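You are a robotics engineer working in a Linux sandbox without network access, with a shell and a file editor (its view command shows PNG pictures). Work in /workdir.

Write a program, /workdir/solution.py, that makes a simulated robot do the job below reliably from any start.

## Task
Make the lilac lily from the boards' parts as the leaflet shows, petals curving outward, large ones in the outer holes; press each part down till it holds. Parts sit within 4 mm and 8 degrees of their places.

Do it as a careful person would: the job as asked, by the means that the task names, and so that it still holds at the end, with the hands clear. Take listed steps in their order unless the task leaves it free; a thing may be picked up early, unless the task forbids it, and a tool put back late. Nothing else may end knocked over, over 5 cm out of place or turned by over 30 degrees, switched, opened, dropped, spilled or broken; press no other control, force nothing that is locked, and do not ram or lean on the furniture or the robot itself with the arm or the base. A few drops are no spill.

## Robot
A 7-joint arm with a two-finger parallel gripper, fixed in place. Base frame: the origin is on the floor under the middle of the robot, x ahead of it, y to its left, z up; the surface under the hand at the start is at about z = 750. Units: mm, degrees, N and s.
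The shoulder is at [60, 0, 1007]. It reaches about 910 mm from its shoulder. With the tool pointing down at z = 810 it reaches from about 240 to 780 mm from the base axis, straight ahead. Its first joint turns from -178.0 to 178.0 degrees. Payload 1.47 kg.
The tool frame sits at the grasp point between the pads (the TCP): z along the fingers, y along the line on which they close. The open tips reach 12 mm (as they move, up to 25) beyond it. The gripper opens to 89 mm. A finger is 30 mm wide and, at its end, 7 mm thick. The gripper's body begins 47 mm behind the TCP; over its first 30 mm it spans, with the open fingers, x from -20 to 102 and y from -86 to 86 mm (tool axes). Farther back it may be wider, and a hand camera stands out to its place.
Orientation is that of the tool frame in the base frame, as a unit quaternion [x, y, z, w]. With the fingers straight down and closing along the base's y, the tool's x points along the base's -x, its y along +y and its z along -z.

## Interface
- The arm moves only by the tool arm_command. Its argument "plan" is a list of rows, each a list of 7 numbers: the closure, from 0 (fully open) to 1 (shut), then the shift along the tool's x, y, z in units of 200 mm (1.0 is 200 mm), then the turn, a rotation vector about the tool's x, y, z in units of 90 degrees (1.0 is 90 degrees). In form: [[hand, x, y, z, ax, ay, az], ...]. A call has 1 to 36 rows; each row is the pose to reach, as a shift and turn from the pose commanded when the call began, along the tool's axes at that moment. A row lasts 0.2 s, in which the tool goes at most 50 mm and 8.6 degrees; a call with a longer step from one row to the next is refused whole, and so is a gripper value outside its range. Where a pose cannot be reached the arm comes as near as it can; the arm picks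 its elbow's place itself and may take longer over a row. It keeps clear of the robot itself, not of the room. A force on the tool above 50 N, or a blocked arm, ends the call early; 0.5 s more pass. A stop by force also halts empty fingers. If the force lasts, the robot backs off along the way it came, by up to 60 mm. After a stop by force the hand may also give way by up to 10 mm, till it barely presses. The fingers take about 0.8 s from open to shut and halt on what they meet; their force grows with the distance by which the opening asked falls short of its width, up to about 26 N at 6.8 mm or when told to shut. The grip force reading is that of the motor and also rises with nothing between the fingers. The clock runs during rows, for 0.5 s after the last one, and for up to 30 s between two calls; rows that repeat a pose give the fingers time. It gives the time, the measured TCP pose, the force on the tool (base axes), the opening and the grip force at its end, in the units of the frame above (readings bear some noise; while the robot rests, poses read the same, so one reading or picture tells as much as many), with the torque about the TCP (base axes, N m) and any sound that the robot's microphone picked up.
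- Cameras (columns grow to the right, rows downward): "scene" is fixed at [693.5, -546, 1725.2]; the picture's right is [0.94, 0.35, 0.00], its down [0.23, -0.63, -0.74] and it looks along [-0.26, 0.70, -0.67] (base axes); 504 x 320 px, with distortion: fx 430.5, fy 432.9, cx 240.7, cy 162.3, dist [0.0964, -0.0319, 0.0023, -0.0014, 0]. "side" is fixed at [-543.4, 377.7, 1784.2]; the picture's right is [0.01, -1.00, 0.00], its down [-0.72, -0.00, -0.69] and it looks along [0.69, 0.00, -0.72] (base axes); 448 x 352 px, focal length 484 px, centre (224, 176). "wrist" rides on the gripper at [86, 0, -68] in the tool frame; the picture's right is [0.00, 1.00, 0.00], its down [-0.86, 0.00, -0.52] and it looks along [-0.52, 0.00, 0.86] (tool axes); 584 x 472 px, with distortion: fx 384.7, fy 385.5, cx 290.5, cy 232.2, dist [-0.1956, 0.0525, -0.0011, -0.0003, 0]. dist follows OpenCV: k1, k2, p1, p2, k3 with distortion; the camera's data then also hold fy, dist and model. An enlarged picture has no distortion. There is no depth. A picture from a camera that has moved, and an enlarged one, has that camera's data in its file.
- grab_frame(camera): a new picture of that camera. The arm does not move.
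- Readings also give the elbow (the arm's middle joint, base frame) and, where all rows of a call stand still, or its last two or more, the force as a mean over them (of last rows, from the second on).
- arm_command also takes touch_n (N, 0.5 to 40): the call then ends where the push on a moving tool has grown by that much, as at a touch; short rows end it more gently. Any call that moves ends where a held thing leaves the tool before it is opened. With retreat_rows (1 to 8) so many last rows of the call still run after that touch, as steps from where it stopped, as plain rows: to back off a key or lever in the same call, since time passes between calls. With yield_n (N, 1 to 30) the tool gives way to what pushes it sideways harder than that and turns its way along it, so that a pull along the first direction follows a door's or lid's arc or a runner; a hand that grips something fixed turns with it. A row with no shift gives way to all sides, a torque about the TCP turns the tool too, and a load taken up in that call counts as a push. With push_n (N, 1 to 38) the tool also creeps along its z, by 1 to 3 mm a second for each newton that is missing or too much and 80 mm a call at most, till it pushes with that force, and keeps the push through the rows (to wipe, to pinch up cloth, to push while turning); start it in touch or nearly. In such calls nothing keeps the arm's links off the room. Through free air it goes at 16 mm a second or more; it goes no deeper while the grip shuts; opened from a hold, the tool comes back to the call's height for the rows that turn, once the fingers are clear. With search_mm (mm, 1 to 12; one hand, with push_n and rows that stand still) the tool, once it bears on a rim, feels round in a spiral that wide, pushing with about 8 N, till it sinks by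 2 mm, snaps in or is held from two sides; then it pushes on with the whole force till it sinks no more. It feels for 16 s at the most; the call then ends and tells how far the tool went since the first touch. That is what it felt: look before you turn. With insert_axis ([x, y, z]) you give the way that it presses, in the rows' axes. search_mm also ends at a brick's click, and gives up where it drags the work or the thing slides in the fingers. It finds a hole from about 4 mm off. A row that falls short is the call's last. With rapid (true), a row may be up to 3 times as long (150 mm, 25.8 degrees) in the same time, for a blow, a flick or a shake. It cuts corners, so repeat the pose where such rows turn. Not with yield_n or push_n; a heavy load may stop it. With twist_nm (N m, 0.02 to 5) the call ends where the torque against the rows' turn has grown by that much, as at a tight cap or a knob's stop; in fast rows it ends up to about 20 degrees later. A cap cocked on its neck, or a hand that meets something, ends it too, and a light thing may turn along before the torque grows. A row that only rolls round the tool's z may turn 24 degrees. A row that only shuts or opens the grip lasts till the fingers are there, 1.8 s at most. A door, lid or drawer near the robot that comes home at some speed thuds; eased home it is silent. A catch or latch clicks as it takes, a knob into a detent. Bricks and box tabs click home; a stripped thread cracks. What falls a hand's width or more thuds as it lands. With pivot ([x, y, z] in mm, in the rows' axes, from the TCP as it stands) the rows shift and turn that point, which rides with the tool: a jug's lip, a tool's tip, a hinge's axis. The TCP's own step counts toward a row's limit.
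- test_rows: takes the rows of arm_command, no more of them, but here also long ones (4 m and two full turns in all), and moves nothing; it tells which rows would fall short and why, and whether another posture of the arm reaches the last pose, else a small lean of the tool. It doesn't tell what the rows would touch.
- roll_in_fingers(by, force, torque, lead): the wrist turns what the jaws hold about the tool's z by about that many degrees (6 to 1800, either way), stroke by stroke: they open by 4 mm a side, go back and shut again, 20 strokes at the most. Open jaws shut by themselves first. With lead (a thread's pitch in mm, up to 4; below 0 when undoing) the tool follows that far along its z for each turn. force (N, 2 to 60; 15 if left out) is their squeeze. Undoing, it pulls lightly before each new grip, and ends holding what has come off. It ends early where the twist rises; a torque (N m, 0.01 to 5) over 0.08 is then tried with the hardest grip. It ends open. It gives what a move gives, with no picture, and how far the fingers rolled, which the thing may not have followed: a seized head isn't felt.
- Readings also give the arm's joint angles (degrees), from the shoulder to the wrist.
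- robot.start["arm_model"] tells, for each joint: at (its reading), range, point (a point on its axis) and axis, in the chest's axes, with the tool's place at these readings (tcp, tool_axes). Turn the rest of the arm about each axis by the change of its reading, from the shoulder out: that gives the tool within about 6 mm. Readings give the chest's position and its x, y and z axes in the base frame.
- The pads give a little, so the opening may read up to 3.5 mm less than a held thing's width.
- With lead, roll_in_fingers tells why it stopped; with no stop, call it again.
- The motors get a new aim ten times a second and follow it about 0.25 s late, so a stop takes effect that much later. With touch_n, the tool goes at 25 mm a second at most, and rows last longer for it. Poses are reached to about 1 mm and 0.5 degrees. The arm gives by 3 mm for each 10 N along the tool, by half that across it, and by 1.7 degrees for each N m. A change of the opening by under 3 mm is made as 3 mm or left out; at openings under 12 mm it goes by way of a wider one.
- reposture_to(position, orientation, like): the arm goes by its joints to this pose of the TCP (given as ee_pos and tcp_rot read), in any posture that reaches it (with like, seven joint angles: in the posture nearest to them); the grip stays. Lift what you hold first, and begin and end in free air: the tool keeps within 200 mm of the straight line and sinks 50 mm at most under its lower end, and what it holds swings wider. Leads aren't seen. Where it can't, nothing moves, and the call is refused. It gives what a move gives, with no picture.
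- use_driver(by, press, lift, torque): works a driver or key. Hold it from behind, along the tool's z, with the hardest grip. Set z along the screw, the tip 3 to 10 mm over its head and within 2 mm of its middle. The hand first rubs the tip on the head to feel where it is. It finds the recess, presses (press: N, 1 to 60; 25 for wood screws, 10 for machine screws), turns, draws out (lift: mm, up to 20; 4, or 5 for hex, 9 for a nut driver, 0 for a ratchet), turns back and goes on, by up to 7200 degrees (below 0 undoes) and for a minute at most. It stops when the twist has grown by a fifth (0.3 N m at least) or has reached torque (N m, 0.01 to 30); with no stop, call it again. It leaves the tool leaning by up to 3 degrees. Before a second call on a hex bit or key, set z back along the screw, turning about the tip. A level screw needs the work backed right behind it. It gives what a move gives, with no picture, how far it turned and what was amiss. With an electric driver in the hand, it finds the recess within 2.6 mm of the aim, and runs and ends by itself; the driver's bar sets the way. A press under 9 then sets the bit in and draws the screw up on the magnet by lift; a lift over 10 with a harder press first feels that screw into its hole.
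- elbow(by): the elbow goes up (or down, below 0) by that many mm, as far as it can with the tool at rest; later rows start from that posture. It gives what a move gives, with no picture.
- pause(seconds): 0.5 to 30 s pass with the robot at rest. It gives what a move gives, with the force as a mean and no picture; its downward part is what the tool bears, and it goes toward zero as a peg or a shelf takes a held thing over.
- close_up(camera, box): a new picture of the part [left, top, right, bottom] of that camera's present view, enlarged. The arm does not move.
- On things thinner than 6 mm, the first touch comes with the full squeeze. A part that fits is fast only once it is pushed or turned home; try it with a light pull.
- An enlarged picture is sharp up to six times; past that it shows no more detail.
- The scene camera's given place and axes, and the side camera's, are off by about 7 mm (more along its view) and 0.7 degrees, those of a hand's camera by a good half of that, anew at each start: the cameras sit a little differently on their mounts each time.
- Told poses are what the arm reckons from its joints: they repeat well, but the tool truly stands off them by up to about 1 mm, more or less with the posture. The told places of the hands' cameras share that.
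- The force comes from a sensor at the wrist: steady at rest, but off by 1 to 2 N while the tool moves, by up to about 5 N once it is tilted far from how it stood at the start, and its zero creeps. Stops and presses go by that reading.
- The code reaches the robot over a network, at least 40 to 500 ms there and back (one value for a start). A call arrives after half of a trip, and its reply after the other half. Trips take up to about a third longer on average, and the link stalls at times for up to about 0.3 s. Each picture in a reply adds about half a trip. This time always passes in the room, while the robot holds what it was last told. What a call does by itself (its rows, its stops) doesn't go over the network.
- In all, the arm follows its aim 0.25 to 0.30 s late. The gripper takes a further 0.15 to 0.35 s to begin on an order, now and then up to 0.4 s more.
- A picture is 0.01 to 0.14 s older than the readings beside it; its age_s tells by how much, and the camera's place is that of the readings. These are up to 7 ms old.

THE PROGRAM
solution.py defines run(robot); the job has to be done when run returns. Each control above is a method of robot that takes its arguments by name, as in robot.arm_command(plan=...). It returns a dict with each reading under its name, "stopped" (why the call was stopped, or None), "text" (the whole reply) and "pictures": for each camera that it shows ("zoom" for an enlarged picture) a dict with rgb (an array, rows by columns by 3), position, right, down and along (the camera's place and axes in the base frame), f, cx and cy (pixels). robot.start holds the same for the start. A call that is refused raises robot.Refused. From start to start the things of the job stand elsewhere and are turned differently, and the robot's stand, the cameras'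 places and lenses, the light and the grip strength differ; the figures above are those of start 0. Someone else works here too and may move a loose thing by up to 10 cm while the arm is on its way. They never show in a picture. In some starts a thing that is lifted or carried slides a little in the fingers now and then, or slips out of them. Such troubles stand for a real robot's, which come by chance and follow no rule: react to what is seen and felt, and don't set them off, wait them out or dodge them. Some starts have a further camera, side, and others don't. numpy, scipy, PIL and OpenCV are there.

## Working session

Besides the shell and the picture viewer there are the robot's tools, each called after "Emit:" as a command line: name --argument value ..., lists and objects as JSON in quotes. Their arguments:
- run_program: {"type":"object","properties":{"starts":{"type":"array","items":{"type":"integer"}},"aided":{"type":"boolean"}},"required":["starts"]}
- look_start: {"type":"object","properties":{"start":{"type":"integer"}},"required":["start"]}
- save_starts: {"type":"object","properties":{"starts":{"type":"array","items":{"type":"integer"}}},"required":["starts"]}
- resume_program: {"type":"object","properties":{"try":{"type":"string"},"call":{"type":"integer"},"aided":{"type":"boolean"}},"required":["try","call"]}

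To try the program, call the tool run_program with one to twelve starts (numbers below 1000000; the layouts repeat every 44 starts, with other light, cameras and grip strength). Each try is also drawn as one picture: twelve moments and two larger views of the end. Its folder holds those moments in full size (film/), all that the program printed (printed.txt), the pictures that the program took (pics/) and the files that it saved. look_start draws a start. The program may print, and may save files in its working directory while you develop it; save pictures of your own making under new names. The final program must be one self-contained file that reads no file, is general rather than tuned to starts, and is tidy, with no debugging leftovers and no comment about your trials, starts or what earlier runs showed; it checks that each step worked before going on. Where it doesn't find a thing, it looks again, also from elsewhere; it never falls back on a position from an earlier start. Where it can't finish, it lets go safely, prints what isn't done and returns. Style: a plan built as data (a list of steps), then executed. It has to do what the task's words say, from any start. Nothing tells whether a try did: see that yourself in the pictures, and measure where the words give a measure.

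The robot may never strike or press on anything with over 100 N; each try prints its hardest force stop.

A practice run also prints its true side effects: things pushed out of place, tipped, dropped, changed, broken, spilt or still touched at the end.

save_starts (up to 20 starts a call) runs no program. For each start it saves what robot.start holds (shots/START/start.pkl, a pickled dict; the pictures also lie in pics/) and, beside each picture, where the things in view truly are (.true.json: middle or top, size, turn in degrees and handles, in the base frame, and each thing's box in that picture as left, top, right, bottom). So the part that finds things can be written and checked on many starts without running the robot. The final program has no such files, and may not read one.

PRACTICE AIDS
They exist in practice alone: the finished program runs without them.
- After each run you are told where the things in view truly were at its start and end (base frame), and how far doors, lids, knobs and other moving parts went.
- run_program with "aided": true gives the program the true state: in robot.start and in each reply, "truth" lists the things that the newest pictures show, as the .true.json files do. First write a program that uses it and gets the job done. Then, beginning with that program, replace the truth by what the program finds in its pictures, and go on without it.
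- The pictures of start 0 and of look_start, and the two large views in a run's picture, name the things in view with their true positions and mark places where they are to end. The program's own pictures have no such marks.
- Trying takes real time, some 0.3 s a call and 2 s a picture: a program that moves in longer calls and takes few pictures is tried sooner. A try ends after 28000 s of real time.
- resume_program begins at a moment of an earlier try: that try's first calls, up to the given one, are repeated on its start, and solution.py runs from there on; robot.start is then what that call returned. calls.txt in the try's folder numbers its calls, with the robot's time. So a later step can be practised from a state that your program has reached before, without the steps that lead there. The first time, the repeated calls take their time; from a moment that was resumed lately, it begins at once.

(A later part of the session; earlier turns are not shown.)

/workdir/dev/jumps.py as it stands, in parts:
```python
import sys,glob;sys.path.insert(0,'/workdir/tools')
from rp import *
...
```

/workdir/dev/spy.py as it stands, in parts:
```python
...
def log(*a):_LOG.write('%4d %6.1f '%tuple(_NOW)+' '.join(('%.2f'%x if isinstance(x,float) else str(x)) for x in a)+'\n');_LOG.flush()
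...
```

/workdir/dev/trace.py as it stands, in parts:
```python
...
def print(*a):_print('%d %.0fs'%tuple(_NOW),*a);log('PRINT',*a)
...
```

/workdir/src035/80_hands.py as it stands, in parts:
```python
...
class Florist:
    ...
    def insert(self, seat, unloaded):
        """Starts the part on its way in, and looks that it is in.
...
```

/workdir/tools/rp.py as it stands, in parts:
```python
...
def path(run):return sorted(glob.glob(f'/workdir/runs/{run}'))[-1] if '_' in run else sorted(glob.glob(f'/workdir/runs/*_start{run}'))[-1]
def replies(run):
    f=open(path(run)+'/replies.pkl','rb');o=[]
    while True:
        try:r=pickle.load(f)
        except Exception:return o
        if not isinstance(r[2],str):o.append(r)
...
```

View /workdir/runs/035_start66/film.png

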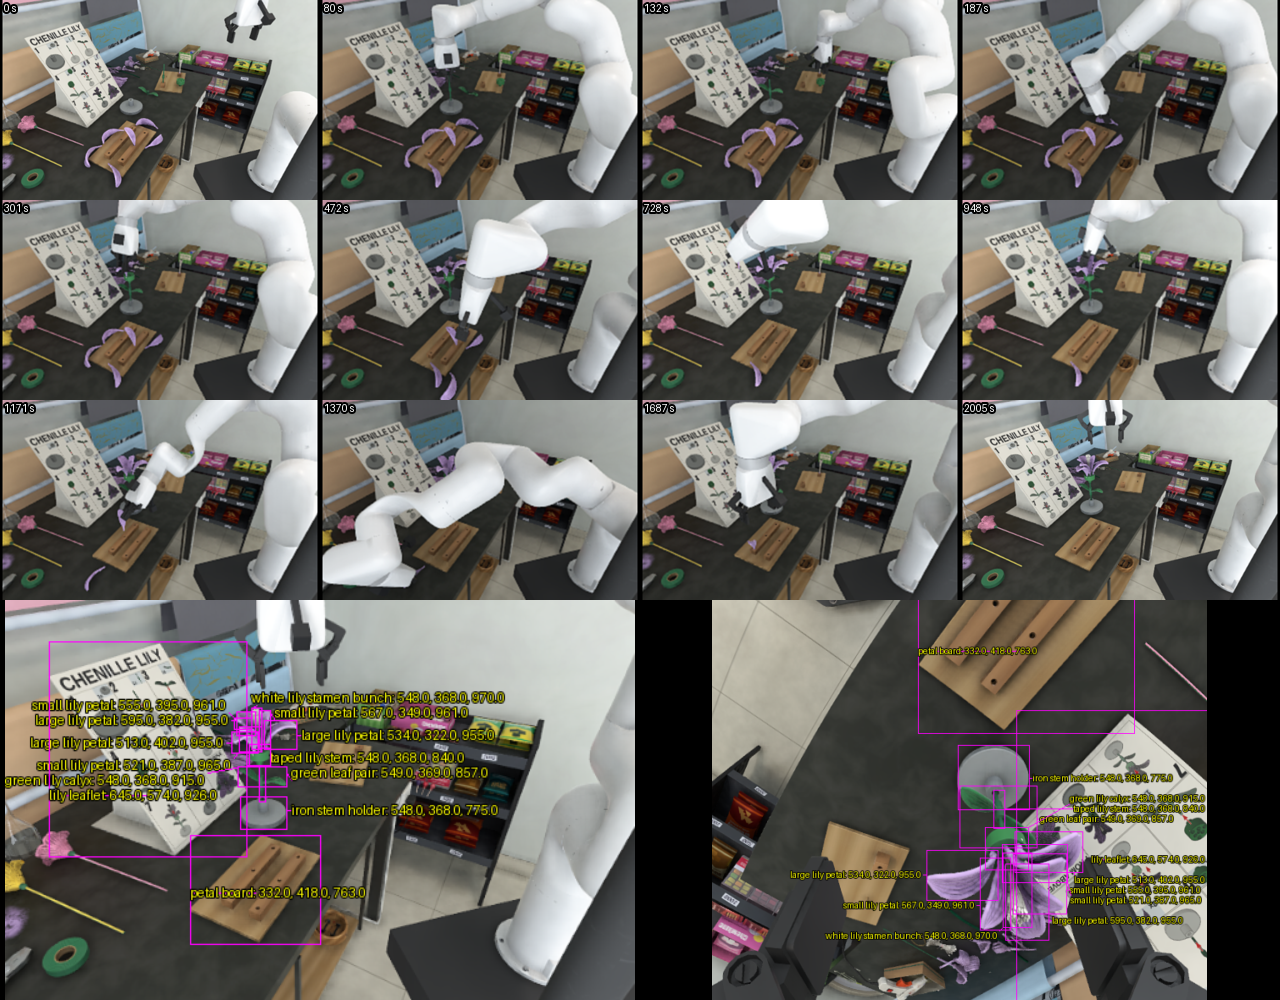

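```bash
cd /workdir && python tools/lg.py 035_start66 1636 1756 | cut -c1-210; cat > tools/hist.py <<'E'
import sys;sys.path.insert(0,'/workdir/tools')
from rp import *
R=replies(sys.argv[1]);last=None
for i in range(int(sys.argv[3]),min(len(R),int(sys.argv[4]))):
    t=[(t['name'][:5],[int(x) for x in t['centre']],int(t.get('yaw',0)),t.get('tilt')) for t in R[i][2].get('truth',[]) if any(k in t['name'] for k in sys.argv[2].split(','))]
    if t and t!=last:print(i,R[i][0],t,R[i][2].get('heard',''));last=t
E
python tools/hist.py 035_start66 'small lily' 1654 1756
```

```text
1636 fit confirm 0.95 [-0.3 0 0.1 0 0 -0] board err[-0.1 -0.1 -0.6] tilt 0/0 yaw -44/-44
1636 fit inspect 0.82 small err[0.2 -0.2 0.4] tilt 2/2 yaw 157/157
1636 < inspect True [-0.1 -0.1 0 -1.7 0.2 0.3] up [-0.4 -2.9 100]
1636 < choose_pick small@[288 480 758] cost 77/14 up [-0.4 -2.9 100] hold [0 8.1 87] z [0 25 -96] w 27 open 41 tilt 13
1650 in_hand 0.87 sc 0.47 small err[2.1 -1.3 -0.2] tilt 3/2 yaw 157/157
1652 < find_again holder err[-0.1 0.5 0.1] tilt 0/0 yaw -0/-129
1654 > line_up calyx [9.1 5.2 20] final=True up [0 0 100] yaw -60
1657 in_hand 0.71 sc 0.46 small err[-2.5 1.7 -0.6] tilt 2/1 yaw -15/-14
1657 fit confirm 0.62 [0.1 -0.3 0.2 0 0 -0.2] small err[4.3 0.6 0.4] tilt 0/2 yaw 106/107
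1661 in_hand 0.71 sc 0.48 small err[-3.6 3 -0.5] tilt 1/1 yaw -13/-13
1661 fit confirm 0.56 [0 -0.1 0 0 0 0.1] small err[4.2 0.5 0.4] tilt 0/2 yaw 106/107
1663 r10 {touch_n: 3} [553.2 386.3 1021.1] F [0.4 -1 0.1] w 12.70 27.60 TOUCH
1663 < lower False h 15.1
1664 r6 {push_n: 5.3} [553 387.5 1015.6] F [0.3 0.8 -0.2] w 12.70 27.90
1667 in_hand 0.66 sc 0.48 small err[-3.7 3.2 -1.8] tilt 2/2 yaw -14/-14
1667 fit confirm 0.52 [0.1 -0.7 -0.1 0 0 -0.5] small err[4.2 0 0.3] tilt 0/2 yaw 106/107
1670 < find_again holder err[0 -0.6 0.2] tilt 0/0 yaw -1/-129 cpu 2.9
1670 < insert [-0.1 4 8.6] cpu 3.3
1671 r6 {touch_n: 4} [552.8 387 1005.6] F [0.6 0.4 0.3] w 12.70 28.10 TOUCH
1671 < lower False h -1.4
1672 r6 {push_n: 15.3} [553.2 388.2 1004.4] F [-1.4 0.4 15.1] w 12.70 28.30 snap
1673 r1 [553.1 388 1004.5] F [-0.5 0.9 9.5] w 12.70 28.20
1674 r1 [552.5 387.4 1004.4] F [0.4 1.3 6.1] w 12.70 28.40
1675 r1 [553 387.4 1004.4] F [-0.7 0.7 4.1] w 12.70 28.00
1682 fit confirm 0.50 [-0.3 0.5 0.3 0 0 -0.7] small err[-1.8 1.9 -1.6] tilt 1/0 yaw -15/-14
1685 < find_again holder err[-0.3 -0.2 0.5] tilt 0/0 yaw -1/-129 cpu 3.4
1685 fit inspect 0.60 small err[-0.7 0.6 0] tilt 2/0 yaw -19/-14
1693 < find_again holder err[-0.3 -0.2 0.5] tilt 0/0 yaw -1/-129 cpu 5.8
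1693 fit inspect 0.77 small err[-0.5 -0.4 -0.1] tilt 1/0 yaw -17/-14
1693 < inspect True [0.9 1.4 -0.9 1.1 -0.8 -1.8] up [1.3 2 100] cpu 10.3
1693 < carry_out ======== small None cpu 75.2
1693 < choose_pick stamen bunch@[785 19 759] cost 29/0 up [0.1 0.9 100] hold [-3.3 0 104] z [25 0 -96] w 20 open 34 tilt 15
1697 fit pick_up 0.50 [0 0.8 0 0.5 -0.4 -0.7] stamen bunch err[-0.2 1.9 0.7] tilt 1/1 yaw -27/-29
1707 in_hand 0.46 sc 0.90 stamen bunch err[0.4 2.7 -1.2] tilt 1/1 yaw -23/-30
1709 < find_again holder err[-0.3 -0.2 0.5] tilt 0/0 yaw -1/-129 cpu 2.2
1711 > line_up calyx [0 0 20] final=True up [0 0 100] yaw -30
1714 in_hand 0.32 sc 0.97 stamen bunch err[-4.5 0.6 1.5] tilt 4/1 yaw 15/9
1714 in_hand 0.32 sc 0.97 stamen bunch err[-4.5 0.6 1.5] tilt 4/1 yaw 15/9
1714 fit confirm 0.59 [0.5 1.1 0 0 0 0.5] small err[-0.3 0.8 -0.1] tilt 1/0 yaw -17/-14
1718 in_hand 0.35 sc 0.96 stamen bunch err[-2.4 0.6 1.9] tilt 0/1 yaw 15/9
1718 in_hand 0.35 sc 0.96 stamen bunch err[-2.4 0.6 1.9] tilt 0/1 yaw 15/9
1718 fit confirm 0.60 [-0.4 -0.3 -0.2 0 0 0.4] small err[-0.9 0.5 -0.4] tilt 1/0 yaw -16/-14
1723 in_hand 0.25 sc 0.96 stamen bunch err[-0.8 1.3 2.1] tilt 0/1 yaw 16/10
1723 in_hand 0.25 sc 0.96 stamen bunch err[-0.8 1.3 2.1] tilt 0/1 yaw 16/10
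1723 fit confirm 0.63 [0 -0.1 -0.2 0 0 -0.1] small err[-0.9 1.4 -0.5] tilt 1/0 yaw -16/-14
1723 < insert [1.1 -0.1 8.7]
1724 r6 {touch_n: 4} [545.6 367.3 1023.9] F [0.1 -1.2 0.2] w 20.50 27.80 TOUCH
1724 < lower False h 0.2
1725 r6 {push_n: 15.5} [546.3 368.2 1022.6] F [-1.2 -2.5 14.6] w 20.50 27.70 snap
1726 r1 [546 367.7 1022.7] F [-0.2 -1.5 8.9] w 20.50 27.70
1727 r1 [545.9 367.8 1022.7] F [0.2 -1.3 6.6] w 20.50 27.70
1728 r1 [545.8 367.7 1022.7] F [0.3 -1 4.4] w 20.50 27.50
1735 fit confirm 0.59 [0.2 -0.1 0.1 0 0 0.1] stamen bunch err[0 1.8 -1.9] tilt 1/0 yaw 15/10
1735 fit inspect 0.30 stamen bunch err[-0.4 -12.7 5.1] tilt 20/0 yaw 13/10
1743 < find_again holder err[-0.2 0.5 0.2] tilt 0/0 yaw -1/-129 cpu 6.3
1743 fit inspect 0.40 stamen bunch err[5.6 -1.7 -1.3] tilt 3/0 yaw 9/10
1743 < inspect True [0 0 0 0 0 -0] up [0 0 100] cpu 7.3
1743 < carry_out ======== stamen bunch None cpu 13.0
1751 < find_again holder err[-0.2 0.5 0.2] tilt 0/0 yaw -1/-129 cpu 6.1
1752 . swing [58.6 0.1 -14.3 89.9 -0.1 90 -129.6] dq 18 dt 7.2 off 14
1752 PRINT The lily is complete.
1654 reposture_to [('small', [556, 394, 1033], -14, 1), ('small', [567, 349, 961], -135, 0), ('small', [528, 389, 966], 33, 13)] 
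1655 close_up [('small', [555, 395, 1032], -14, 0), ('small', [567, 349, 961], -135, 0), ('small', [528, 389, 966], 33, 13)] 
1656 close_up [('small', [556, 395, 1034], -14, 1), ('small', [567, 349, 961], -135, 0), ('small', [528, 389, 966], 33, 13)] 
1657 close_up [('small', [555, 395, 1034], -14, 1), ('small', [567, 349, 961], -135, 0), ('small', [528, 389, 966], 33, 13)] 
1658 arm_command [('small', [555, 393, 989], -13, 1), ('small', [567, 349, 961], -135, 0), ('small', [528, 389, 966], 33, 13)] 
1662 arm_command [('small', [555, 392, 990], -14, 2), ('small', [567, 349, 961], -135, 0), ('small', [528, 389, 966], 33, 13)] 
1663 arm_command [('small', [556, 393, 978], -14, 2), ('small', [567, 349, 961], -135, 0), ('small', [528, 389, 966], 33, 13)] 
1664 arm_command [('small', [555, 394, 972], -14, 2), ('small', [567, 348, 961], -135, 0), ('small', [528, 388, 966], 33, 13)] 
1665 close_up [('small', [556, 394, 972], -14, 2), ('small', [567, 348, 961], -135, 0), ('small', [528, 387, 966], 33, 13)] 
1666 close_up [('small', [555, 394, 972], -14, 2), ('small', [567, 348, 961], -135, 0), ('small', [528, 387, 966], 33, 13)] 
1668 close_up [('small', [555, 394, 972], -14, 1), ('small', [567, 348, 961], -135, 0), ('small', [528, 387, 966], 33, 13)] 
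1671 arm_command [('small', [555, 394, 962], -14, 1), ('small', [567, 348, 961], -135, 0), ('small', [525, 390, 964], 38, 18)] 
1672 arm_command [('small', [556, 395, 961], -13, 1), ('small', [568, 349, 961], -135, 0), ('small', [524, 390, 964], 42, 19)] snap
1673 arm_command [('small', [556, 395, 961], -13, 1), ('small', [568, 349, 961], -135, 0), ('small', [524, 390, 964], 41, 19)] 
1674 arm_command [('small', [556, 394, 961], -13, 0), ('small', [568, 348, 961], -135, 0), ('small', [524, 390, 964], 41, 19)] 
1675 arm_command [('small', [556, 394, 961], -13, 0), ('small', [568, 349, 961], -135, 0), ('small', [524, 390, 964], 41, 19)] 
1676 arm_command [('small', [556, 394, 961], -13, 0), ('small', [568, 348, 961], -135, 0), ('small', [524, 390, 964], 40, 19)] 
1677 arm_command [('small', [554, 395, 961], -14, 0), ('small', [566, 350, 961], -135, 1), ('small', [518, 388, 964], 57, 21)] 
1678 arm_command [('small', [555, 395, 961], -14, 0), ('small', [567, 349, 961], -135, 0), ('small', [521, 385, 966], 53, 15)] 
1679 arm_command [('small', [555, 395, 961], -14, 0), ('small', [567, 349, 961], -135, 0), ('small', [521, 385, 966], 54, 15)] 
1720 arm_command [('small', [555, 394, 961], -14, 0), ('small', [567, 349, 961], -135, 0), ('small', [520, 384, 966], 54, 14)] 
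1722 close_up [('small', [555, 394, 961], -14, 0), ('small', [567, 349, 961], -135, 0), ('small', [520, 384, 966], 53, 14)] 
1724 arm_command [('small', [555, 394, 961], -14, 0), ('small', [567, 349, 961], -135, 0), ('small', [520, 384, 966], 52, 14)] 
1725 arm_command [('small', [556, 395, 961], -13, 0), ('small', [568, 350, 961], -135, 0), ('small', [521, 385, 966], 50, 14)] snap
1726 arm_command [('small', [556, 395, 961], -13, 0), ('small', [568, 349, 961], -135, 0), ('small', [521, 385, 966], 49, 15)] 
1727 arm_command [('small', [556, 395, 961], -13, 0), ('small', [568, 349, 961], -135, 0), ('small', [521, 385, 966], 48, 15)] 
1728 arm_command [('small', [556, 395, 961], -13, 0), ('small', [568, 349, 961], -135, 0), ('small', [521, 386, 966], 47, 15)] 
1729 arm_command [('small', [555, 395, 961], -13, 0), ('small', [567, 349, 961], -135, 0), ('small', [521, 386, 966], 46, 15)] 
1730 arm_command [('small', [555, 395, 961], -14, 0), ('small', [567, 349, 961], -135, 0), ('small', [521, 387, 965], 44, 16)] 
1731 arm_command [('small', [555, 395, 961], -14, 0), ('small', [567, 349, 961], -135, 0), ('small', [521, 387, 965], 43, 16)] 
```

```bash
cd /workdir && python - <<'E'
import sys;sys.path.insert(0,'/workdir/tools')
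from rp import *
import numpy as np
R=replies('035_start66');last=None
for i in range(596,1660):
    T=[t for t in R[i][2].get('truth',[]) if 'small lily' in t['name'] and np.linalg.norm(np.array(t['centre'])-[522,370,962])<25]
    t=[([int(x) for x in t['centre']],int(t['yaw']),t['tilt']) for t in T]
    h=R[i][2].get('heard','')
    if h or t and (last is None or len(t)!=len(last) or abs(t[0][1]-last[0][1])>3 or abs(t[0][2]-last[0][2])>2):print(i,R[i][0],t,h);last=t or last
E
python tools/lg.py 035_start66 666 800 | cut -c1-210
```

```text
610 arm_command [] snap
1255 arm_command [([522, 364, 970], 108, 1)] 
1260 arm_command [([523, 364, 961], 108, 0)] snap
1426 arm_command [([528, 389, 966], 33, 13)] pop
1503 reposture_to [([528, 389, 966], 33, 13)] thud
666 fit confirm 0.78 [-0.1 -0.3 0.2 0 0 -0.1] board err[-1.7 0.5 0] tilt 0/0 yaw -43/-43
666 fit inspect 0.67 small err[-1.1 1.8 -0.9] tilt 4/5 yaw 63/63
666 < inspect True [0.9 1.4 -1.2 -4.4 0.5 26.4] up [-2.5 -7.2 99.7]
666 < choose_pick small@[331 444 758] cost 48/14 up [-2.5 -7.2 99] hold [0 8.1 87] z [0 25 -96] w 27 open 41 tilt 11
672 fit pick_up 0.67 [1.2 -2.8 1.3 0.3 0.2 0.5] small err[0 -1 0.4] tilt 4/5 yaw 63/63
682 in_hand 0.63 sc 0.47 small err[-0.6 -5.6 0.6] tilt 9/5 yaw 64/63
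682 < check_hold [-2.2 2.3 0.1 -2.1 5 0.1]
684 < find_again holder err[-0.3 -0.4 -0.1] tilt 0/0 yaw 1/-127
686 > line_up calyx [9.1 5.2 20] final=True up [0 0 100] yaw -60
689 in_hand 0.70 sc 0.46 small err[-3.5 1.7 -0.4] tilt 6/4 yaw -13/-13
689 fit confirm 0.63 [-0.8 -0.4 0.3 0 0 0.5] small err[-1.8 1.4 0.2] tilt 0/0 yaw -132/-133
693 in_hand 0.74 sc 0.47 small err[-3.2 3.4 -1.1] tilt 1/2 yaw -13/-13
693 fit confirm 0.53 [-0.5 -0.2 0 0 0 0] small err[-2.3 1.2 0.2] tilt 0/0 yaw -132/-133
696 < find_again holder err[-1.6 -1 0.2] tilt 0/0 yaw 2/-127 cpu 2.8
698 r10 {touch_n: 3} [551 386.6 1021.4] F [0.3 -0.5 0.7] w 12.70 27.90 TOUCH
698 < lower False h 14.8
699 r6 {push_n: 5.9} [551.5 387.1 1021] F [-0.2 -0.4 6.1] w 12.70 28.20
700 r1 [551.5 386.7 1021.1] F [0.3 0.3 4] w 12.70 27.40
702 r6 {push_n: 5.9, search_mm: 4} [548.5 383.8 1004.1] F [0.3 -0.8 1.5] w 12.70 27.50 stopped in row 6: it sank and bears again, or is held from t
705 in_hand 0.52 sc 0.48 small err[-4.4 2.7 -1.8] tilt 2/5 yaw -11/-12
705 fit confirm 0.53 [0.5 0.2 -0.1 0 0 0.4] small err[-1.7 1.6 0.1] tilt 0/0 yaw -131/-133
708 < find_again holder err[-1.1 -0.8 0.1] tilt 0/0 yaw 2/-127 cpu 2.9
709 PRINT small: it did not find the hole
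711 < find_again holder err[-1.1 -0.8 0.1] tilt 0/0 yaw 2/-127 cpu 1.9
712 > line_up calyx [9.1 5.2 20] final=True up [0 0 100] yaw -60
715 in_hand 0.68 sc 0.46 small err[-3.5 2.2 -0.9] tilt 1/3 yaw -12/-12
715 fit confirm 0.56 [-0.6 -0.2 0.1 0 0 -0.3] small err[-2.3 1.3 0.3] tilt 0/0 yaw -132/-133
719 in_hand 0.73 sc 0.47 small err[-4 4.3 -1.4] tilt 2/2 yaw -12/-12
719 fit confirm 0.55 [-0.3 -0.1 0 0 0 0.1] small err[-2.6 1.2 0.2] tilt 0/0 yaw -132/-133
721 r10 {touch_n: 3} [550.9 386.4 1021.2] F [0.5 -0.6 1] w 12.70 28.20 TOUCH
721 < lower False h 14.2
722 r6 {push_n: 5.6} [551.1 386.7 1020.8] F [0 -0.6 5.2] w 12.70 27.60
723 r1 [550.9 386.1 1020.9] F [0.6 -0.6 3.1] w 12.70 28.30
724 r6 {push_n: 5.6, search_mm: 4} [552.3 382.7 1004] F [0.4 -0.8 1.3] w 12.70 27.20 stopped in row 6: it sank and bears again, or is held from t
727 in_hand 0.60 sc 0.48 small err[-4.6 3.2 -2.2] tilt 2/5 yaw -11/-12
727 fit confirm 0.51 [0.5 0.2 0 0 0 0.1] small err[-2.1 1.5 0.3] tilt 0/0 yaw -132/-133
730 < find_again holder err[-1.4 -0.8 0.3] tilt 0/0 yaw 2/-127 cpu 2.7
730 < insert [-1.4 -4.8 -3.2] cpu 3.1
731 r2 {touch_n: 4} [552.3 382.7 1004.1] F [0 -0.9 1.3] w 12.70 28.70 TOUCH
731 < lower False h -3.2
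732 r6 {push_n: 15.6} [553.6 383.8 1002.8] F [-1.5 -0.8 14.7] w 12.70 27.90
733 r1 [553.1 384 1003] F [-0.2 -0.6 9.8] w 12.70 27.70
734 r1 [553.2 383.8 1003.2] F [0.1 -0.3 6.3] w 12.70 28.00
735 r1 [553.1 383.6 1003.3] F [0.1 -0.1 4.2] w 12.70 28.00
736 r1 [552.8 383.7 1003.6] F [0.4 0.5 2.9] w 12.70 28.20
737 r6 {push_n: 23.6} [553.5 386 1002.4] F [-2 0.6 22.2] w 12.70 27.70
738 r1 [553.1 386 1002.5] F [-0.8 0.8 14.8] w 12.70 28.20
739 r1 [552.9 385.8 1002.4] F [-0.1 1.3 10.3] w 12.70 28.30
740 r1 [552.9 385.8 1002.5] F [0.4 1.3 5.9] w 12.70 27.40
741 r1 [552.4 385.6 1002.7] F [0.7 1.8 3.6] w 12.70 28.10
743 PRINT small: it did not snap in
745 < find_again holder err[-1.4 -0.8 0.3] tilt 0/0 yaw 2/-127 cpu 2.0
746 > line_up calyx [9.1 5.2 20] final=True up [0 0 100] yaw -60
749 in_hand 0.62 sc 0.46 small err[-4.4 1.6 -1] tilt 5/6 yaw -11/-12
749 fit confirm 0.53 [-0.1 -0.2 0.1 0 0 -0.3] small err[-2.3 1.2 0.3] tilt 0/0 yaw -132/-133
752 < find_again holder err[-1.6 -1 0.3] tilt 0/0 yaw 2/-127 cpu 2.7
756 in_hand 0.72 sc 0.47 small err[-3.5 3.8 -1.5] tilt 2/2 yaw -14/-14
756 fit confirm 0.52 [-0.2 0 0 0 0 0.2] small err[-2.5 1.2 0.3] tilt 0/0 yaw -132/-133
759 < find_again holder err[-1.8 -1 0.3] tilt 0/0 yaw 2/-127 cpu 2.9
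761 r10 {touch_n: 3} [550.7 385.8 1021] F [0.4 -0.5 0.7] w 12.70 28.00 TOUCH
761 < lower False h 14.1
762 r6 {push_n: 5.6} [551 386.1 1020.7] F [0.3 -1 5.9] w 12.70 28.20
763 r1 [550.5 385.9 1020.7] F [1.2 -0.3 3.7] w 12.70 28.40
764 r1 [550.7 386 1020.7] F [0.8 -0.5 2.7] w 12.70 27.40
765 r6 {push_n: 5.6, search_mm: 4} [549.3 381.5 1003.7] F [0.7 -1.2 1.2] w 12.70 28.10 stopped in row 6: it sank and bears again, or is held from t
768 in_hand 0.51 sc 0.48 small err[-4.5 2.4 -2] tilt 2/4 yaw -10/-11
768 fit confirm 0.53 [0.7 0.2 -0.1 0 0 0.1] small err[-1.8 1.5 0.3] tilt 0/0 yaw -132/-133
771 < find_again holder err[-1.1 -0.8 0.3] tilt 0/0 yaw 2/-127 cpu 2.8
772 PRINT small: it did not find the hole
774 < find_again holder err[-1.1 -0.8 0.3] tilt 0/0 yaw 2/-127 cpu 2.0
777 > line_up board [75 15 9.5] final=False up [0 0 100] yaw 20
780 in_hand 0.59 sc 0.48 small err[-3.8 4 -1.5] tilt 2/2 yaw -24/-26
780 fit confirm 0.77 [0.2 -0.4 0 0 0 0.1] board err[-1.5 0.1 0] tilt 0/0 yaw -43/-43
782 r10 {touch_n: 3} [389.7 394.2 862.8] F [0.6 0 0.2] w 12.70 28.00 TOUCH
782 < lower False h 13.9
783 r6 {push_n: 6.0} [389.7 393.8 851.5] F [0.9 -0.6 0.1] w 12.70 27.60
786 in_hand 0.58 sc 0.47 small err[-5.2 0.5 1.8] tilt 1/1 yaw -24/-24
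786 fit confirm 0.72 [-0.5 -1.8 -0.2 0 0 -0.4] board err[-2 0.3 -0.1] tilt 0/0 yaw -44/-44
786 < insert [-0.7 -1.2 6.6]
787 r3 {touch_n: 4} [389.8 394.2 846.2] F [0.7 -0.6 0.1] w 12.70 27.80 TOUCH
793 fit confirm 0.73 [0.5 0 0.1 0 0 -0.3] board err[-1.4 0.3 -0] tilt 0/0 yaw -44/-44
793 fit inspect 0.50 small err[-2.8 -0.4 1.1] tilt 0/3 yaw -28/-28
```

```bash
cd /workdir && grep -A14 "< take_stock" runs/035_start66/log.txt | cut -c1-200; grep -h "< take_stock" runs/035*/log.txt | cut -c1-200; python tools/ov.py 3 0.9 035_start66:691,692,693,703,704,705
```

```text
  27   27.8 < take_stock [array([ 3.2, -0.8, -6.3,  0.2, -0.4,  0. ]), array([-0.3,  0.5, 15.9,  0.2, -0.7, -0.6]), array([-4.5, -5.7, -4.3, -0.4, -0.1,  0.3])]
      petal board@[313.9 441.5 750.2] err[-0.1 -0.5  0.2] tilt 0/0 yaw -45/-45
      stem board@[744.3  88.5 750. ] err[-0.7  0.5  0. ] tilt 0/0 yaw -29/-29
      holder@[547.6 370.3 750. ] err[-0.4 -0.7  0. ] tilt 0/0 yaw -1/-127
      large petal@[366.6 290.1 752.9] err[-0.6 -0.3  0.4] tilt 75/76 yaw 41/45
      large petal@[378.  434.1 770. ] err[-0.4 -0.5  0.3] tilt 88/88 yaw -1/1
      small petal@[238.4 512.  760.7] err[-0.3 -0.8  0.5] tilt 79/79 yaw 106/105
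      large petal@[329.1 527.6 760.1] err[ 0.2 -0.2  0. ] tilt 78/78 yaw 60/60
      small petal@[276.8 370.8 752.2] err[-0.5 -0.7  1. ] tilt 77/78 yaw -149/-150
      small petal@[280.8 409.  759.6] err[-0.9 -1.   0.6] tilt 3/3 yaw -45/-45
      stem@[687.7 160.5 757.6] err[-0.5  0.2 -0.5] tilt 2/2 yaw -32/-29
      leaf pair@[648.6 258.6 750.5] err[-0.6 -0.2  0.7] tilt 1/0 yaw -145/34
      calyx@[671.6  61.3 757.4] err[-0.5  0.5 -0.6] tilt 1/0 yaw 27/27
      stamen bunch@[785.9  19.4 759.7] err[-0.3 -0.1  0.7] tilt 1/0 yaw -26/-29 cpu 38.7
  27   27.8 < choose_pick stem@[687.7 160.5 757.6] err[-0.5  0.2 -0.5] tilt 2/2 yaw -32/-29 cost 10/0 up [  2.3   2.  100. ] hold [ -0.   -0.  134.5] z [   0.    0. -100.] w 5.8 open 20 tilt 2 
  26   25.4 < take_stock [array([ 0.9, -4. , -2.9,  0.5, -0.2,  0.2]), array([ -8.6,   0.6, -10. ,  -0.3,   0.4,  -0.2]), array([-2.1,  4.1,  2.7,  0.3,  0.1,  0.2])]
  27   33.0 < take_stock [array([ 2.5,  0.5,  5.4, -0.1,  0. ,  0.1]), array([-0.3, -4.3,  1.1,  0.1,  0.4, -0.3]), array([ 2. ,  6.3, -6.3,  0. ,  0.4,  0.3])]
  26   28.5 < take_stock [array([-2.7, -4. , -0.6, -0.3,  0.2, -0. ]), array([ 6. ,  4.5, -8.5, -0.4, -0.6, -0.3]), array([ 6.3,  2.4, -0.2,  0.2, -0.4, -0.1])]
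  26   26.6 < take_stock [array([-1. ,  0.7, -5.6, -0. ,  0.1, -0.1]), array([-0.4, -2.4,  6.2, -0.1,  0.2, -0. ]), array([ 8.2, -2.7, -5.2, -0.1, -0.1,  0.1])]
  26   27.7 < take_stock [array([-0.4, -1.7,  2.9, -0. ,  0.4,  0.1]), array([-5.4,  0.3, -6.2,  0.2,  0.3, -0.1]), array([-3.7,  0.8,  0.4,  0.4,  0.4, -0.1])]
  26   37.6 < take_stock [array([ 1. ,  1.3, -4.7, -0.3,  0.2,  0.3]), array([-4.7, -0.1, -5.1, -0.3,  0.2, -0. ]), array([ 0.2, -3.2,  0.4, -0.4,  0.3,  0.2])]
  26   25.6 < take_stock [array([ 0.8, -0.9, -2.3, -0.2,  0.1, -0.3]), array([-0.6,  2.6, -8.9, -0.3,  0.1, -0.7]), array([-2.3,  2.6,  6.5,  0.1,  0.4,  0.3])]
  26   29.1 < take_stock [array([ 3.2, -1.1, -2.4,  0.1, -0. ,  0.7]), array([ -0.8,  -9.3, -11. ,   0.1,  -0.4,   0.1]), array([ 6.6, -6.9, -5.1, -0.2,  0.1, -0.4])]
  26   25.9 < take_stock [array([ 1.5, -2.6,  1.2, -0.2, -0.3, -0.1]), array([ 1.8,  1.5, -1.9, -0.4, -0. , -0.2]), array([ 4.2,  0.4, -5.7,  0. , -0.4, -0.1])]
  26   33.0 < take_stock [array([-0.2, -1.3, -1.4, -0.2,  0.5,  0.5]), array([-10.1,  -6.3,  -8.1,  -0.2,   0.1,   0.1]), array([-1.1, -1.7,  4.9, -0.2, -0.2, -0.4])]
  27   27.8 < take_stock [array([ 3.2, -0.8, -6.3,  0.2, -0.4,  0. ]), array([-0.3,  0.5, 15.9,  0.2, -0.7, -0.6]), array([-4.5, -5.7, -4.3, -0.4, -0.1,  0.3])]
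  26   30.8 < take_stock [array([-2.5, -3.6, -7.1, -0.3, -0.3, -0.1]), array([ 3.5, -1.6,  1.2, -0.7, -0.1,  0.8]), array([ 4.2, -1.5,  0.7, -0.1,  0.5, -0.1])]
```

View /workdir/view/m.png

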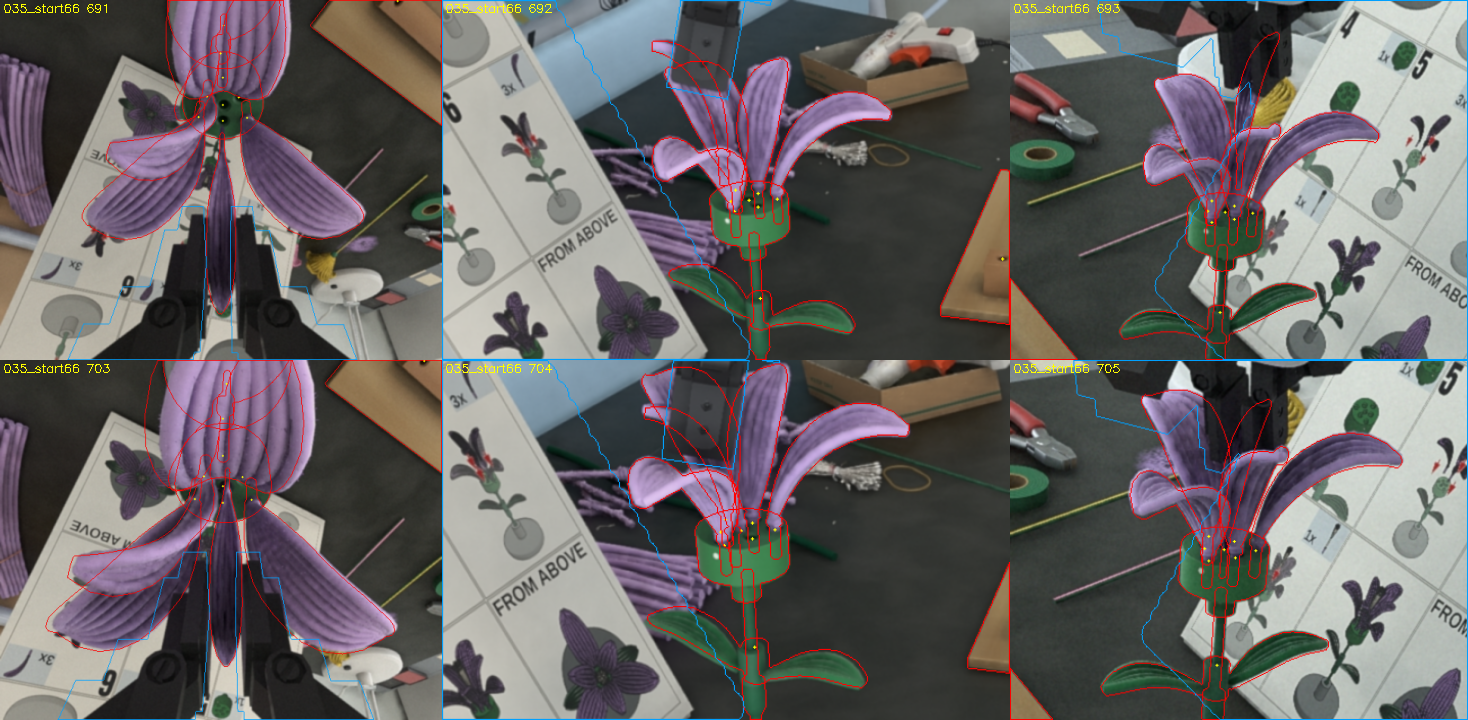

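```bash
cd /workdir && cat > tools/near.py <<'E'
import glob,re,sys,numpy as np
num=lambda s:[float(x) for x in re.findall(r'-?\d+\.?\d*',s)]
np.set_printoptions(precision=1,suppress=True)
for d in sorted(glob.glob('/workdir/runs/'+sys.argv[1])):
    V=[];edge=False;C=[];fin=False;n=s=p=0
    for l in open(d+'/log.txt'):
        if '< choose_pick' in l:edge='petal' in l and num(l.split(' w ')[1])[0]>20;first=True
        elif '> line_up' in l:fin='calyx' in l;n+=fin
        elif '< check_hold' in l and edge and first:V.append(num(l.split('check_hold')[1])[:6]);first=False
        elif 'fit confirm' in l and fin:C.append(num(l.split('confirm')[1])[0])
        elif fin and 'search_mm' in l:s+=1
    print(d.split('/')[-1].ljust(13),np.median(V,0),'confirm %.2f'%np.median(C),'line-ups',n,'searches',s)
E
python tools/near.py '03[0125]*'; cat dev/at.py
```

```text
030_start16   [-0.3 -1.   0.9 -0.1  0.3  0. ] confirm 0.84 line-ups 7 searches 0
030_start29   [ 0.1 -0.3  0.9 -0.1  0.1 -0.2] confirm 0.85 line-ups 9 searches 0
030_start4    [ 0.1 -0.1  0.5 -0.2  0.4  0.5] confirm 0.70 line-ups 7 searches 0
030_start8    [-0.1 -0.1  1.1  0.4  0.1  1.1] confirm 0.86 line-ups 2 searches 0
031_start1    [ 0.1 -0.3  0.9 -0.4 -0.1  0.1] confirm 0.78 line-ups 10 searches 1
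031_start11   [ 0.3  0.3  0.6  0.4 -0.1  0.4] confirm 0.85 line-ups 8 searches 0
031_start12   [ 0.  -0.3  0.7  0.   0.   0. ] confirm 0.82 line-ups 8 searches 1
031_start2    [-0.  -0.1  0.8  0.4  0.5  0.4] confirm 0.83 line-ups 8 searches 1
031_start3    [-0.1 -0.3  0.7 -0.2  0.2 -0.5] confirm 0.83 line-ups 7 searches 1
031_start5    [-0.1 -0.5  0.9 -0.6  0.2  0.3] confirm 0.79 line-ups 7 searches 0
031_start52   [-0.1  0.2  0.8  0.1  0.   0.1] confirm 0.80 line-ups 8 searches 0
031_start9    [ 0.8  0.8  0.3  0.3 -0.2 -0.7] confirm 0.78 line-ups 8 searches 0
032_start13   [ 0.   0.2  0.9  0.  -0.1  0. ] confirm 0.83 line-ups 7 searches 0
032_start14   [-0.5  0.8  1.4  0.3  0.  -0.9] confirm 0.54 line-ups 7 searches 0
032_start15   [-0.2 -0.2  1.1  0.8  0.4  0.6] confirm 0.82 line-ups 9 searches 0
032_start18   [-0.3 -0.9  1.1 -0.2  0.   0. ] confirm 0.77 line-ups 8 searches 0
032_start19   [-0.5  0.   0.8  0.   0.2 -0.5] confirm 0.80 line-ups 8 searches 0
032_start20   [-0.4 -0.1  1.2 -0.1  0.5  0.5] confirm 0.84 line-ups 7 searches 0
032_start21   [-0.1 -0.2  1.4  0.2  0.4  0.8] confirm 0.75 line-ups 7 searches 1
032_start22   [-0.5  0.1  0.9 -0.4  0.7 -1.2] confirm 0.84 line-ups 7 searches 0
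032_start23   [-0.2  0.4  1.   0.1  0.7 -0.4] confirm 0.85 line-ups 7 searches 0
032_start25   [ 0.  -1.   0.9  0.5 -0.6 -0. ] confirm 0.77 line-ups 7 searches 0
032_start26   [-0.2 -0.2  0.8  0.4  0.1  0.1] confirm 0.81 line-ups 9 searches 0
032_start27   [-0.1  0.3  0.8 -0.4  0.1 -0.4] confirm 0.78 line-ups 9 searches 0
035_start0    [-0.2  0.4  0.9  0.5  0.5  0.2] confirm 0.85 line-ups 9 searches 0
035_start10   [ 0.3  0.2  1.4  0.4  0.  -0.6] confirm 0.79 line-ups 8 searches 0
035_start14   [ 0.3  1.4  0.7  0.2 -0.5  0.7] confirm 0.56 line-ups 9 searches 0
035_start15   [-0.1  0.3  1.4  0.2  0.2 -0.1] confirm 0.82 line-ups 7 searches 0
035_start17   [-0.3 -0.8  0.2  0.6  0.6  0.2] confirm 0.78 line-ups 7 searches 1
035_start24   [ 0.1 -1.4  1.4 -0.7  0.1  0.3] confirm 0.79 line-ups 7 searches 0
035_start26   [ 0.   0.4  0.6  0.   0.  -0.1] confirm 0.82 line-ups 7 searches 0
035_start28   [-0.2  0.4  1.1 -0.8  0.6 -0.7] confirm 0.66 line-ups 8 searches 1
035_start57   [-0.2  0.   0.7  0.   1.   0. ] confirm 0.82 line-ups 7 searches 1
035_start6    [-0.2 -0.3  1.4 -0.3  0.7  0.2] confirm 0.84 line-ups 7 searches 0
035_start66   [-0.1  2.   0.6 -0.6  0.1 -0.5] confirm 0.59 line-ups 20 searches 6
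035_start7    [-0.4 -0.3  1.  -0.2  0.  -0.5] confirm 0.78 line-ups 7 searches 0
__name__='x';exec(open('/workdir/tools/ov.py').read())
from functools import lru_cache
@lru_cache(2)
def RS(run):return replies(run),states(run)
def bench_at(run,i,first=False):
    R,S=RS(run);st=[s for s in S if s[0]<=i][-1]
    if first:st=[s for s in S if s[0]==st[0]][0]
    rb=Replay(R,0);b=Bench(rb,[s.part for s in PLAN]);b.arm.read(next(R[j][2] for j in range(i,-1,-1) if 'gripper_width' in R[j][2]),np.eye(4))
    b.things=things(st);b.flower=[b.things[k] for k in st[3]];b.leaflet=next(s for s in S if s[4] is not None)[4][1]
    fence(b)
    for c in [b.wrist]+b.fixed:c.mount[:]=st[1][c.name]
    if st[5] is not None:b.held=b.things.pop();b.held.follow(b.arm.tool)
    return b
def step_of(kind):return next(s for s in PLAN if s.part is kind)
```

```bash
cd /workdir && cat tools/ov.py | head -40; sed -n 12,40p dev/holds.py
```

```text
# ov.py cols scale run:calls ...  -> pictures with the model outlines as believed just after each
exec(open('/workdir/dev/off.py').read())
K={k.name:k for k in (HOLDER,PETAL_BOARD,STEM_BOARD,*GRIP_MAKERS)}
def states(run):
    f=open(path(run)+'/states.pkl','rb');o=[]
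    while True:
        try:o.append(pickle.load(f))
        except Exception:return o
def things(st):
    o=[]
    for n,p,pi,sc in st[2]:t=Thing(K[n],p);t.tool,t.scale=pi,sc;o.append(t)
    return o
class Replay:
    def __init__(s,R,i):s.start=R[0][2];s.r=R[i][2]
    def close_up(s,**k):return s.r
def state_at(R,S,i):
    while i+1<len(R) and R[i+1][0]=='close_up':i+=1
    return ([s for s in S if s[0]==i][-1:] or [s for s in S if s[0]<i][-1:] or S[:1])[0]
def view_at(R,S,i,mounts=None):
    arm=Arm(Replay(R,i));arm.read(next(R[j][2] for j in range(i,-1,-1) if 'gripper_width' in R[j][2]),np.eye(4))
    c=Camera(arm,R[i][1]['camera']);c.mount=(mounts or state_at(R,S,i)[1])[c.name];p=R[i][2]['pictures']['zoom'];P=camera_pose(p)
    d=P[:3,:3]@unit(np.r_[(np.array(p['rgb'].shape[1::-1])/2-[p['cx'],p['cy']])/p['f'],1]);L=next(s for s in S if s[4] is not None)[4][1]
    spot=P[:3,3]+d*min(1900 if c.fixed else 450,(790-P[2,3])/min(d[2],-.01))
    v=c.view(spot[None],np.c_[L,np.full(len(L),12)]);v.arm=arm;return v
if __name__=='__main__':
  ims=[]
  for a in sys.argv[3:]:
    run,c=a.split(':');R=replies(run);S=states(run)
    for i in [i for p in c.split(',') for i in range(int(p.split('-')[0]),int(p.split('-')[-1])+1)]:
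        if i<len(R) and R[i][0]=='close_up':
            v=view_at(R,S,i);im=overlay(v,things(state_at(R,S,i)))
            cv2.drawContours(im,cv2.findContours(v.hidden,cv2.RETR_LIST,cv2.CHAIN_APPROX_NONE)[0],-1,(0,160,255),1)
            ims.append((f'{run} {i}',im))
  sheet(ims,cols=int(sys.argv[1]),sc=float(sys.argv[2]))
    T=[t for j in (i,i-1,i-2) for t in R[j][2].get('truth',[]) if NAME[th.kind.name] in t['name']]
    return min(T,key=lambda t:length(mid(th)-t['centre'])) if T else None
def tool_at(R,i):
    r=next(R[j][2] for j in range(i,-1,-1) if 'gripper_width' in R[j][2]);return frame(Rotation.from_quat(r['tcp_rot']).as_matrix(),r['ee_pos']),r['gripper_width']
if len(sys.argv)>1 and sys.argv[1][0]=='0':
  for run in sys.argv[1:]:
    R,S=RS(run)
    for h in holds(run):
        o=[]
        for i in h[:3]:
            st=[s for s in S if s[0]==i][0];th=things(st)[-1];t=truth(R,i,th);tool,w=tool_at(R,i)
            if t is None:break
            o.append((apply(inverse(tool),t['centre']),apply(inverse(tool),mid(th)),w,tool))
        if len(o)==3:print(run[2:],h[0],th.kind.name[:5],'w %.0f'%o[0][2],'true slip',o[1][0]-o[0][0],o[2][0]-o[0][0],'fit slip',o[2][1]-o[0][1],'down',-o[0][3][2,:3])
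def views_for(R,S,i,th):
    V=[view_at(R,S,j) for j in (i-2,i-1,i)]
    for v in V:v.distance=length(th.middle-v.pose[:3,3]);v.scale=v.focus/v.distance
    return V
def debias(R):
    "for runs up to 028: moves the tool readings into the cameras' frame"
    A=[]
    for i,(n,k,r) in enumerate(R):
        if n=='close_up' and k['camera']=='wrist':tool=tool_at(R,i)[0];cam=camera_pose(r['pictures']['zoom'])@inverse(CAMERA);A.append(np.r_[(cam-tool)[:3,3],untwist(cam@inverse(tool))[3:]])
    m=np.mean(A,0)
    for n,k,r in R:
        if 'gripper_width' in r:r['ee_pos']=r['ee_pos']+m[:3];r['tcp_rot']=(Rotation.from_rotvec(m[3:],degrees=True)*Rotation.from_quat(r['tcp_rot'])).as_quat()
```

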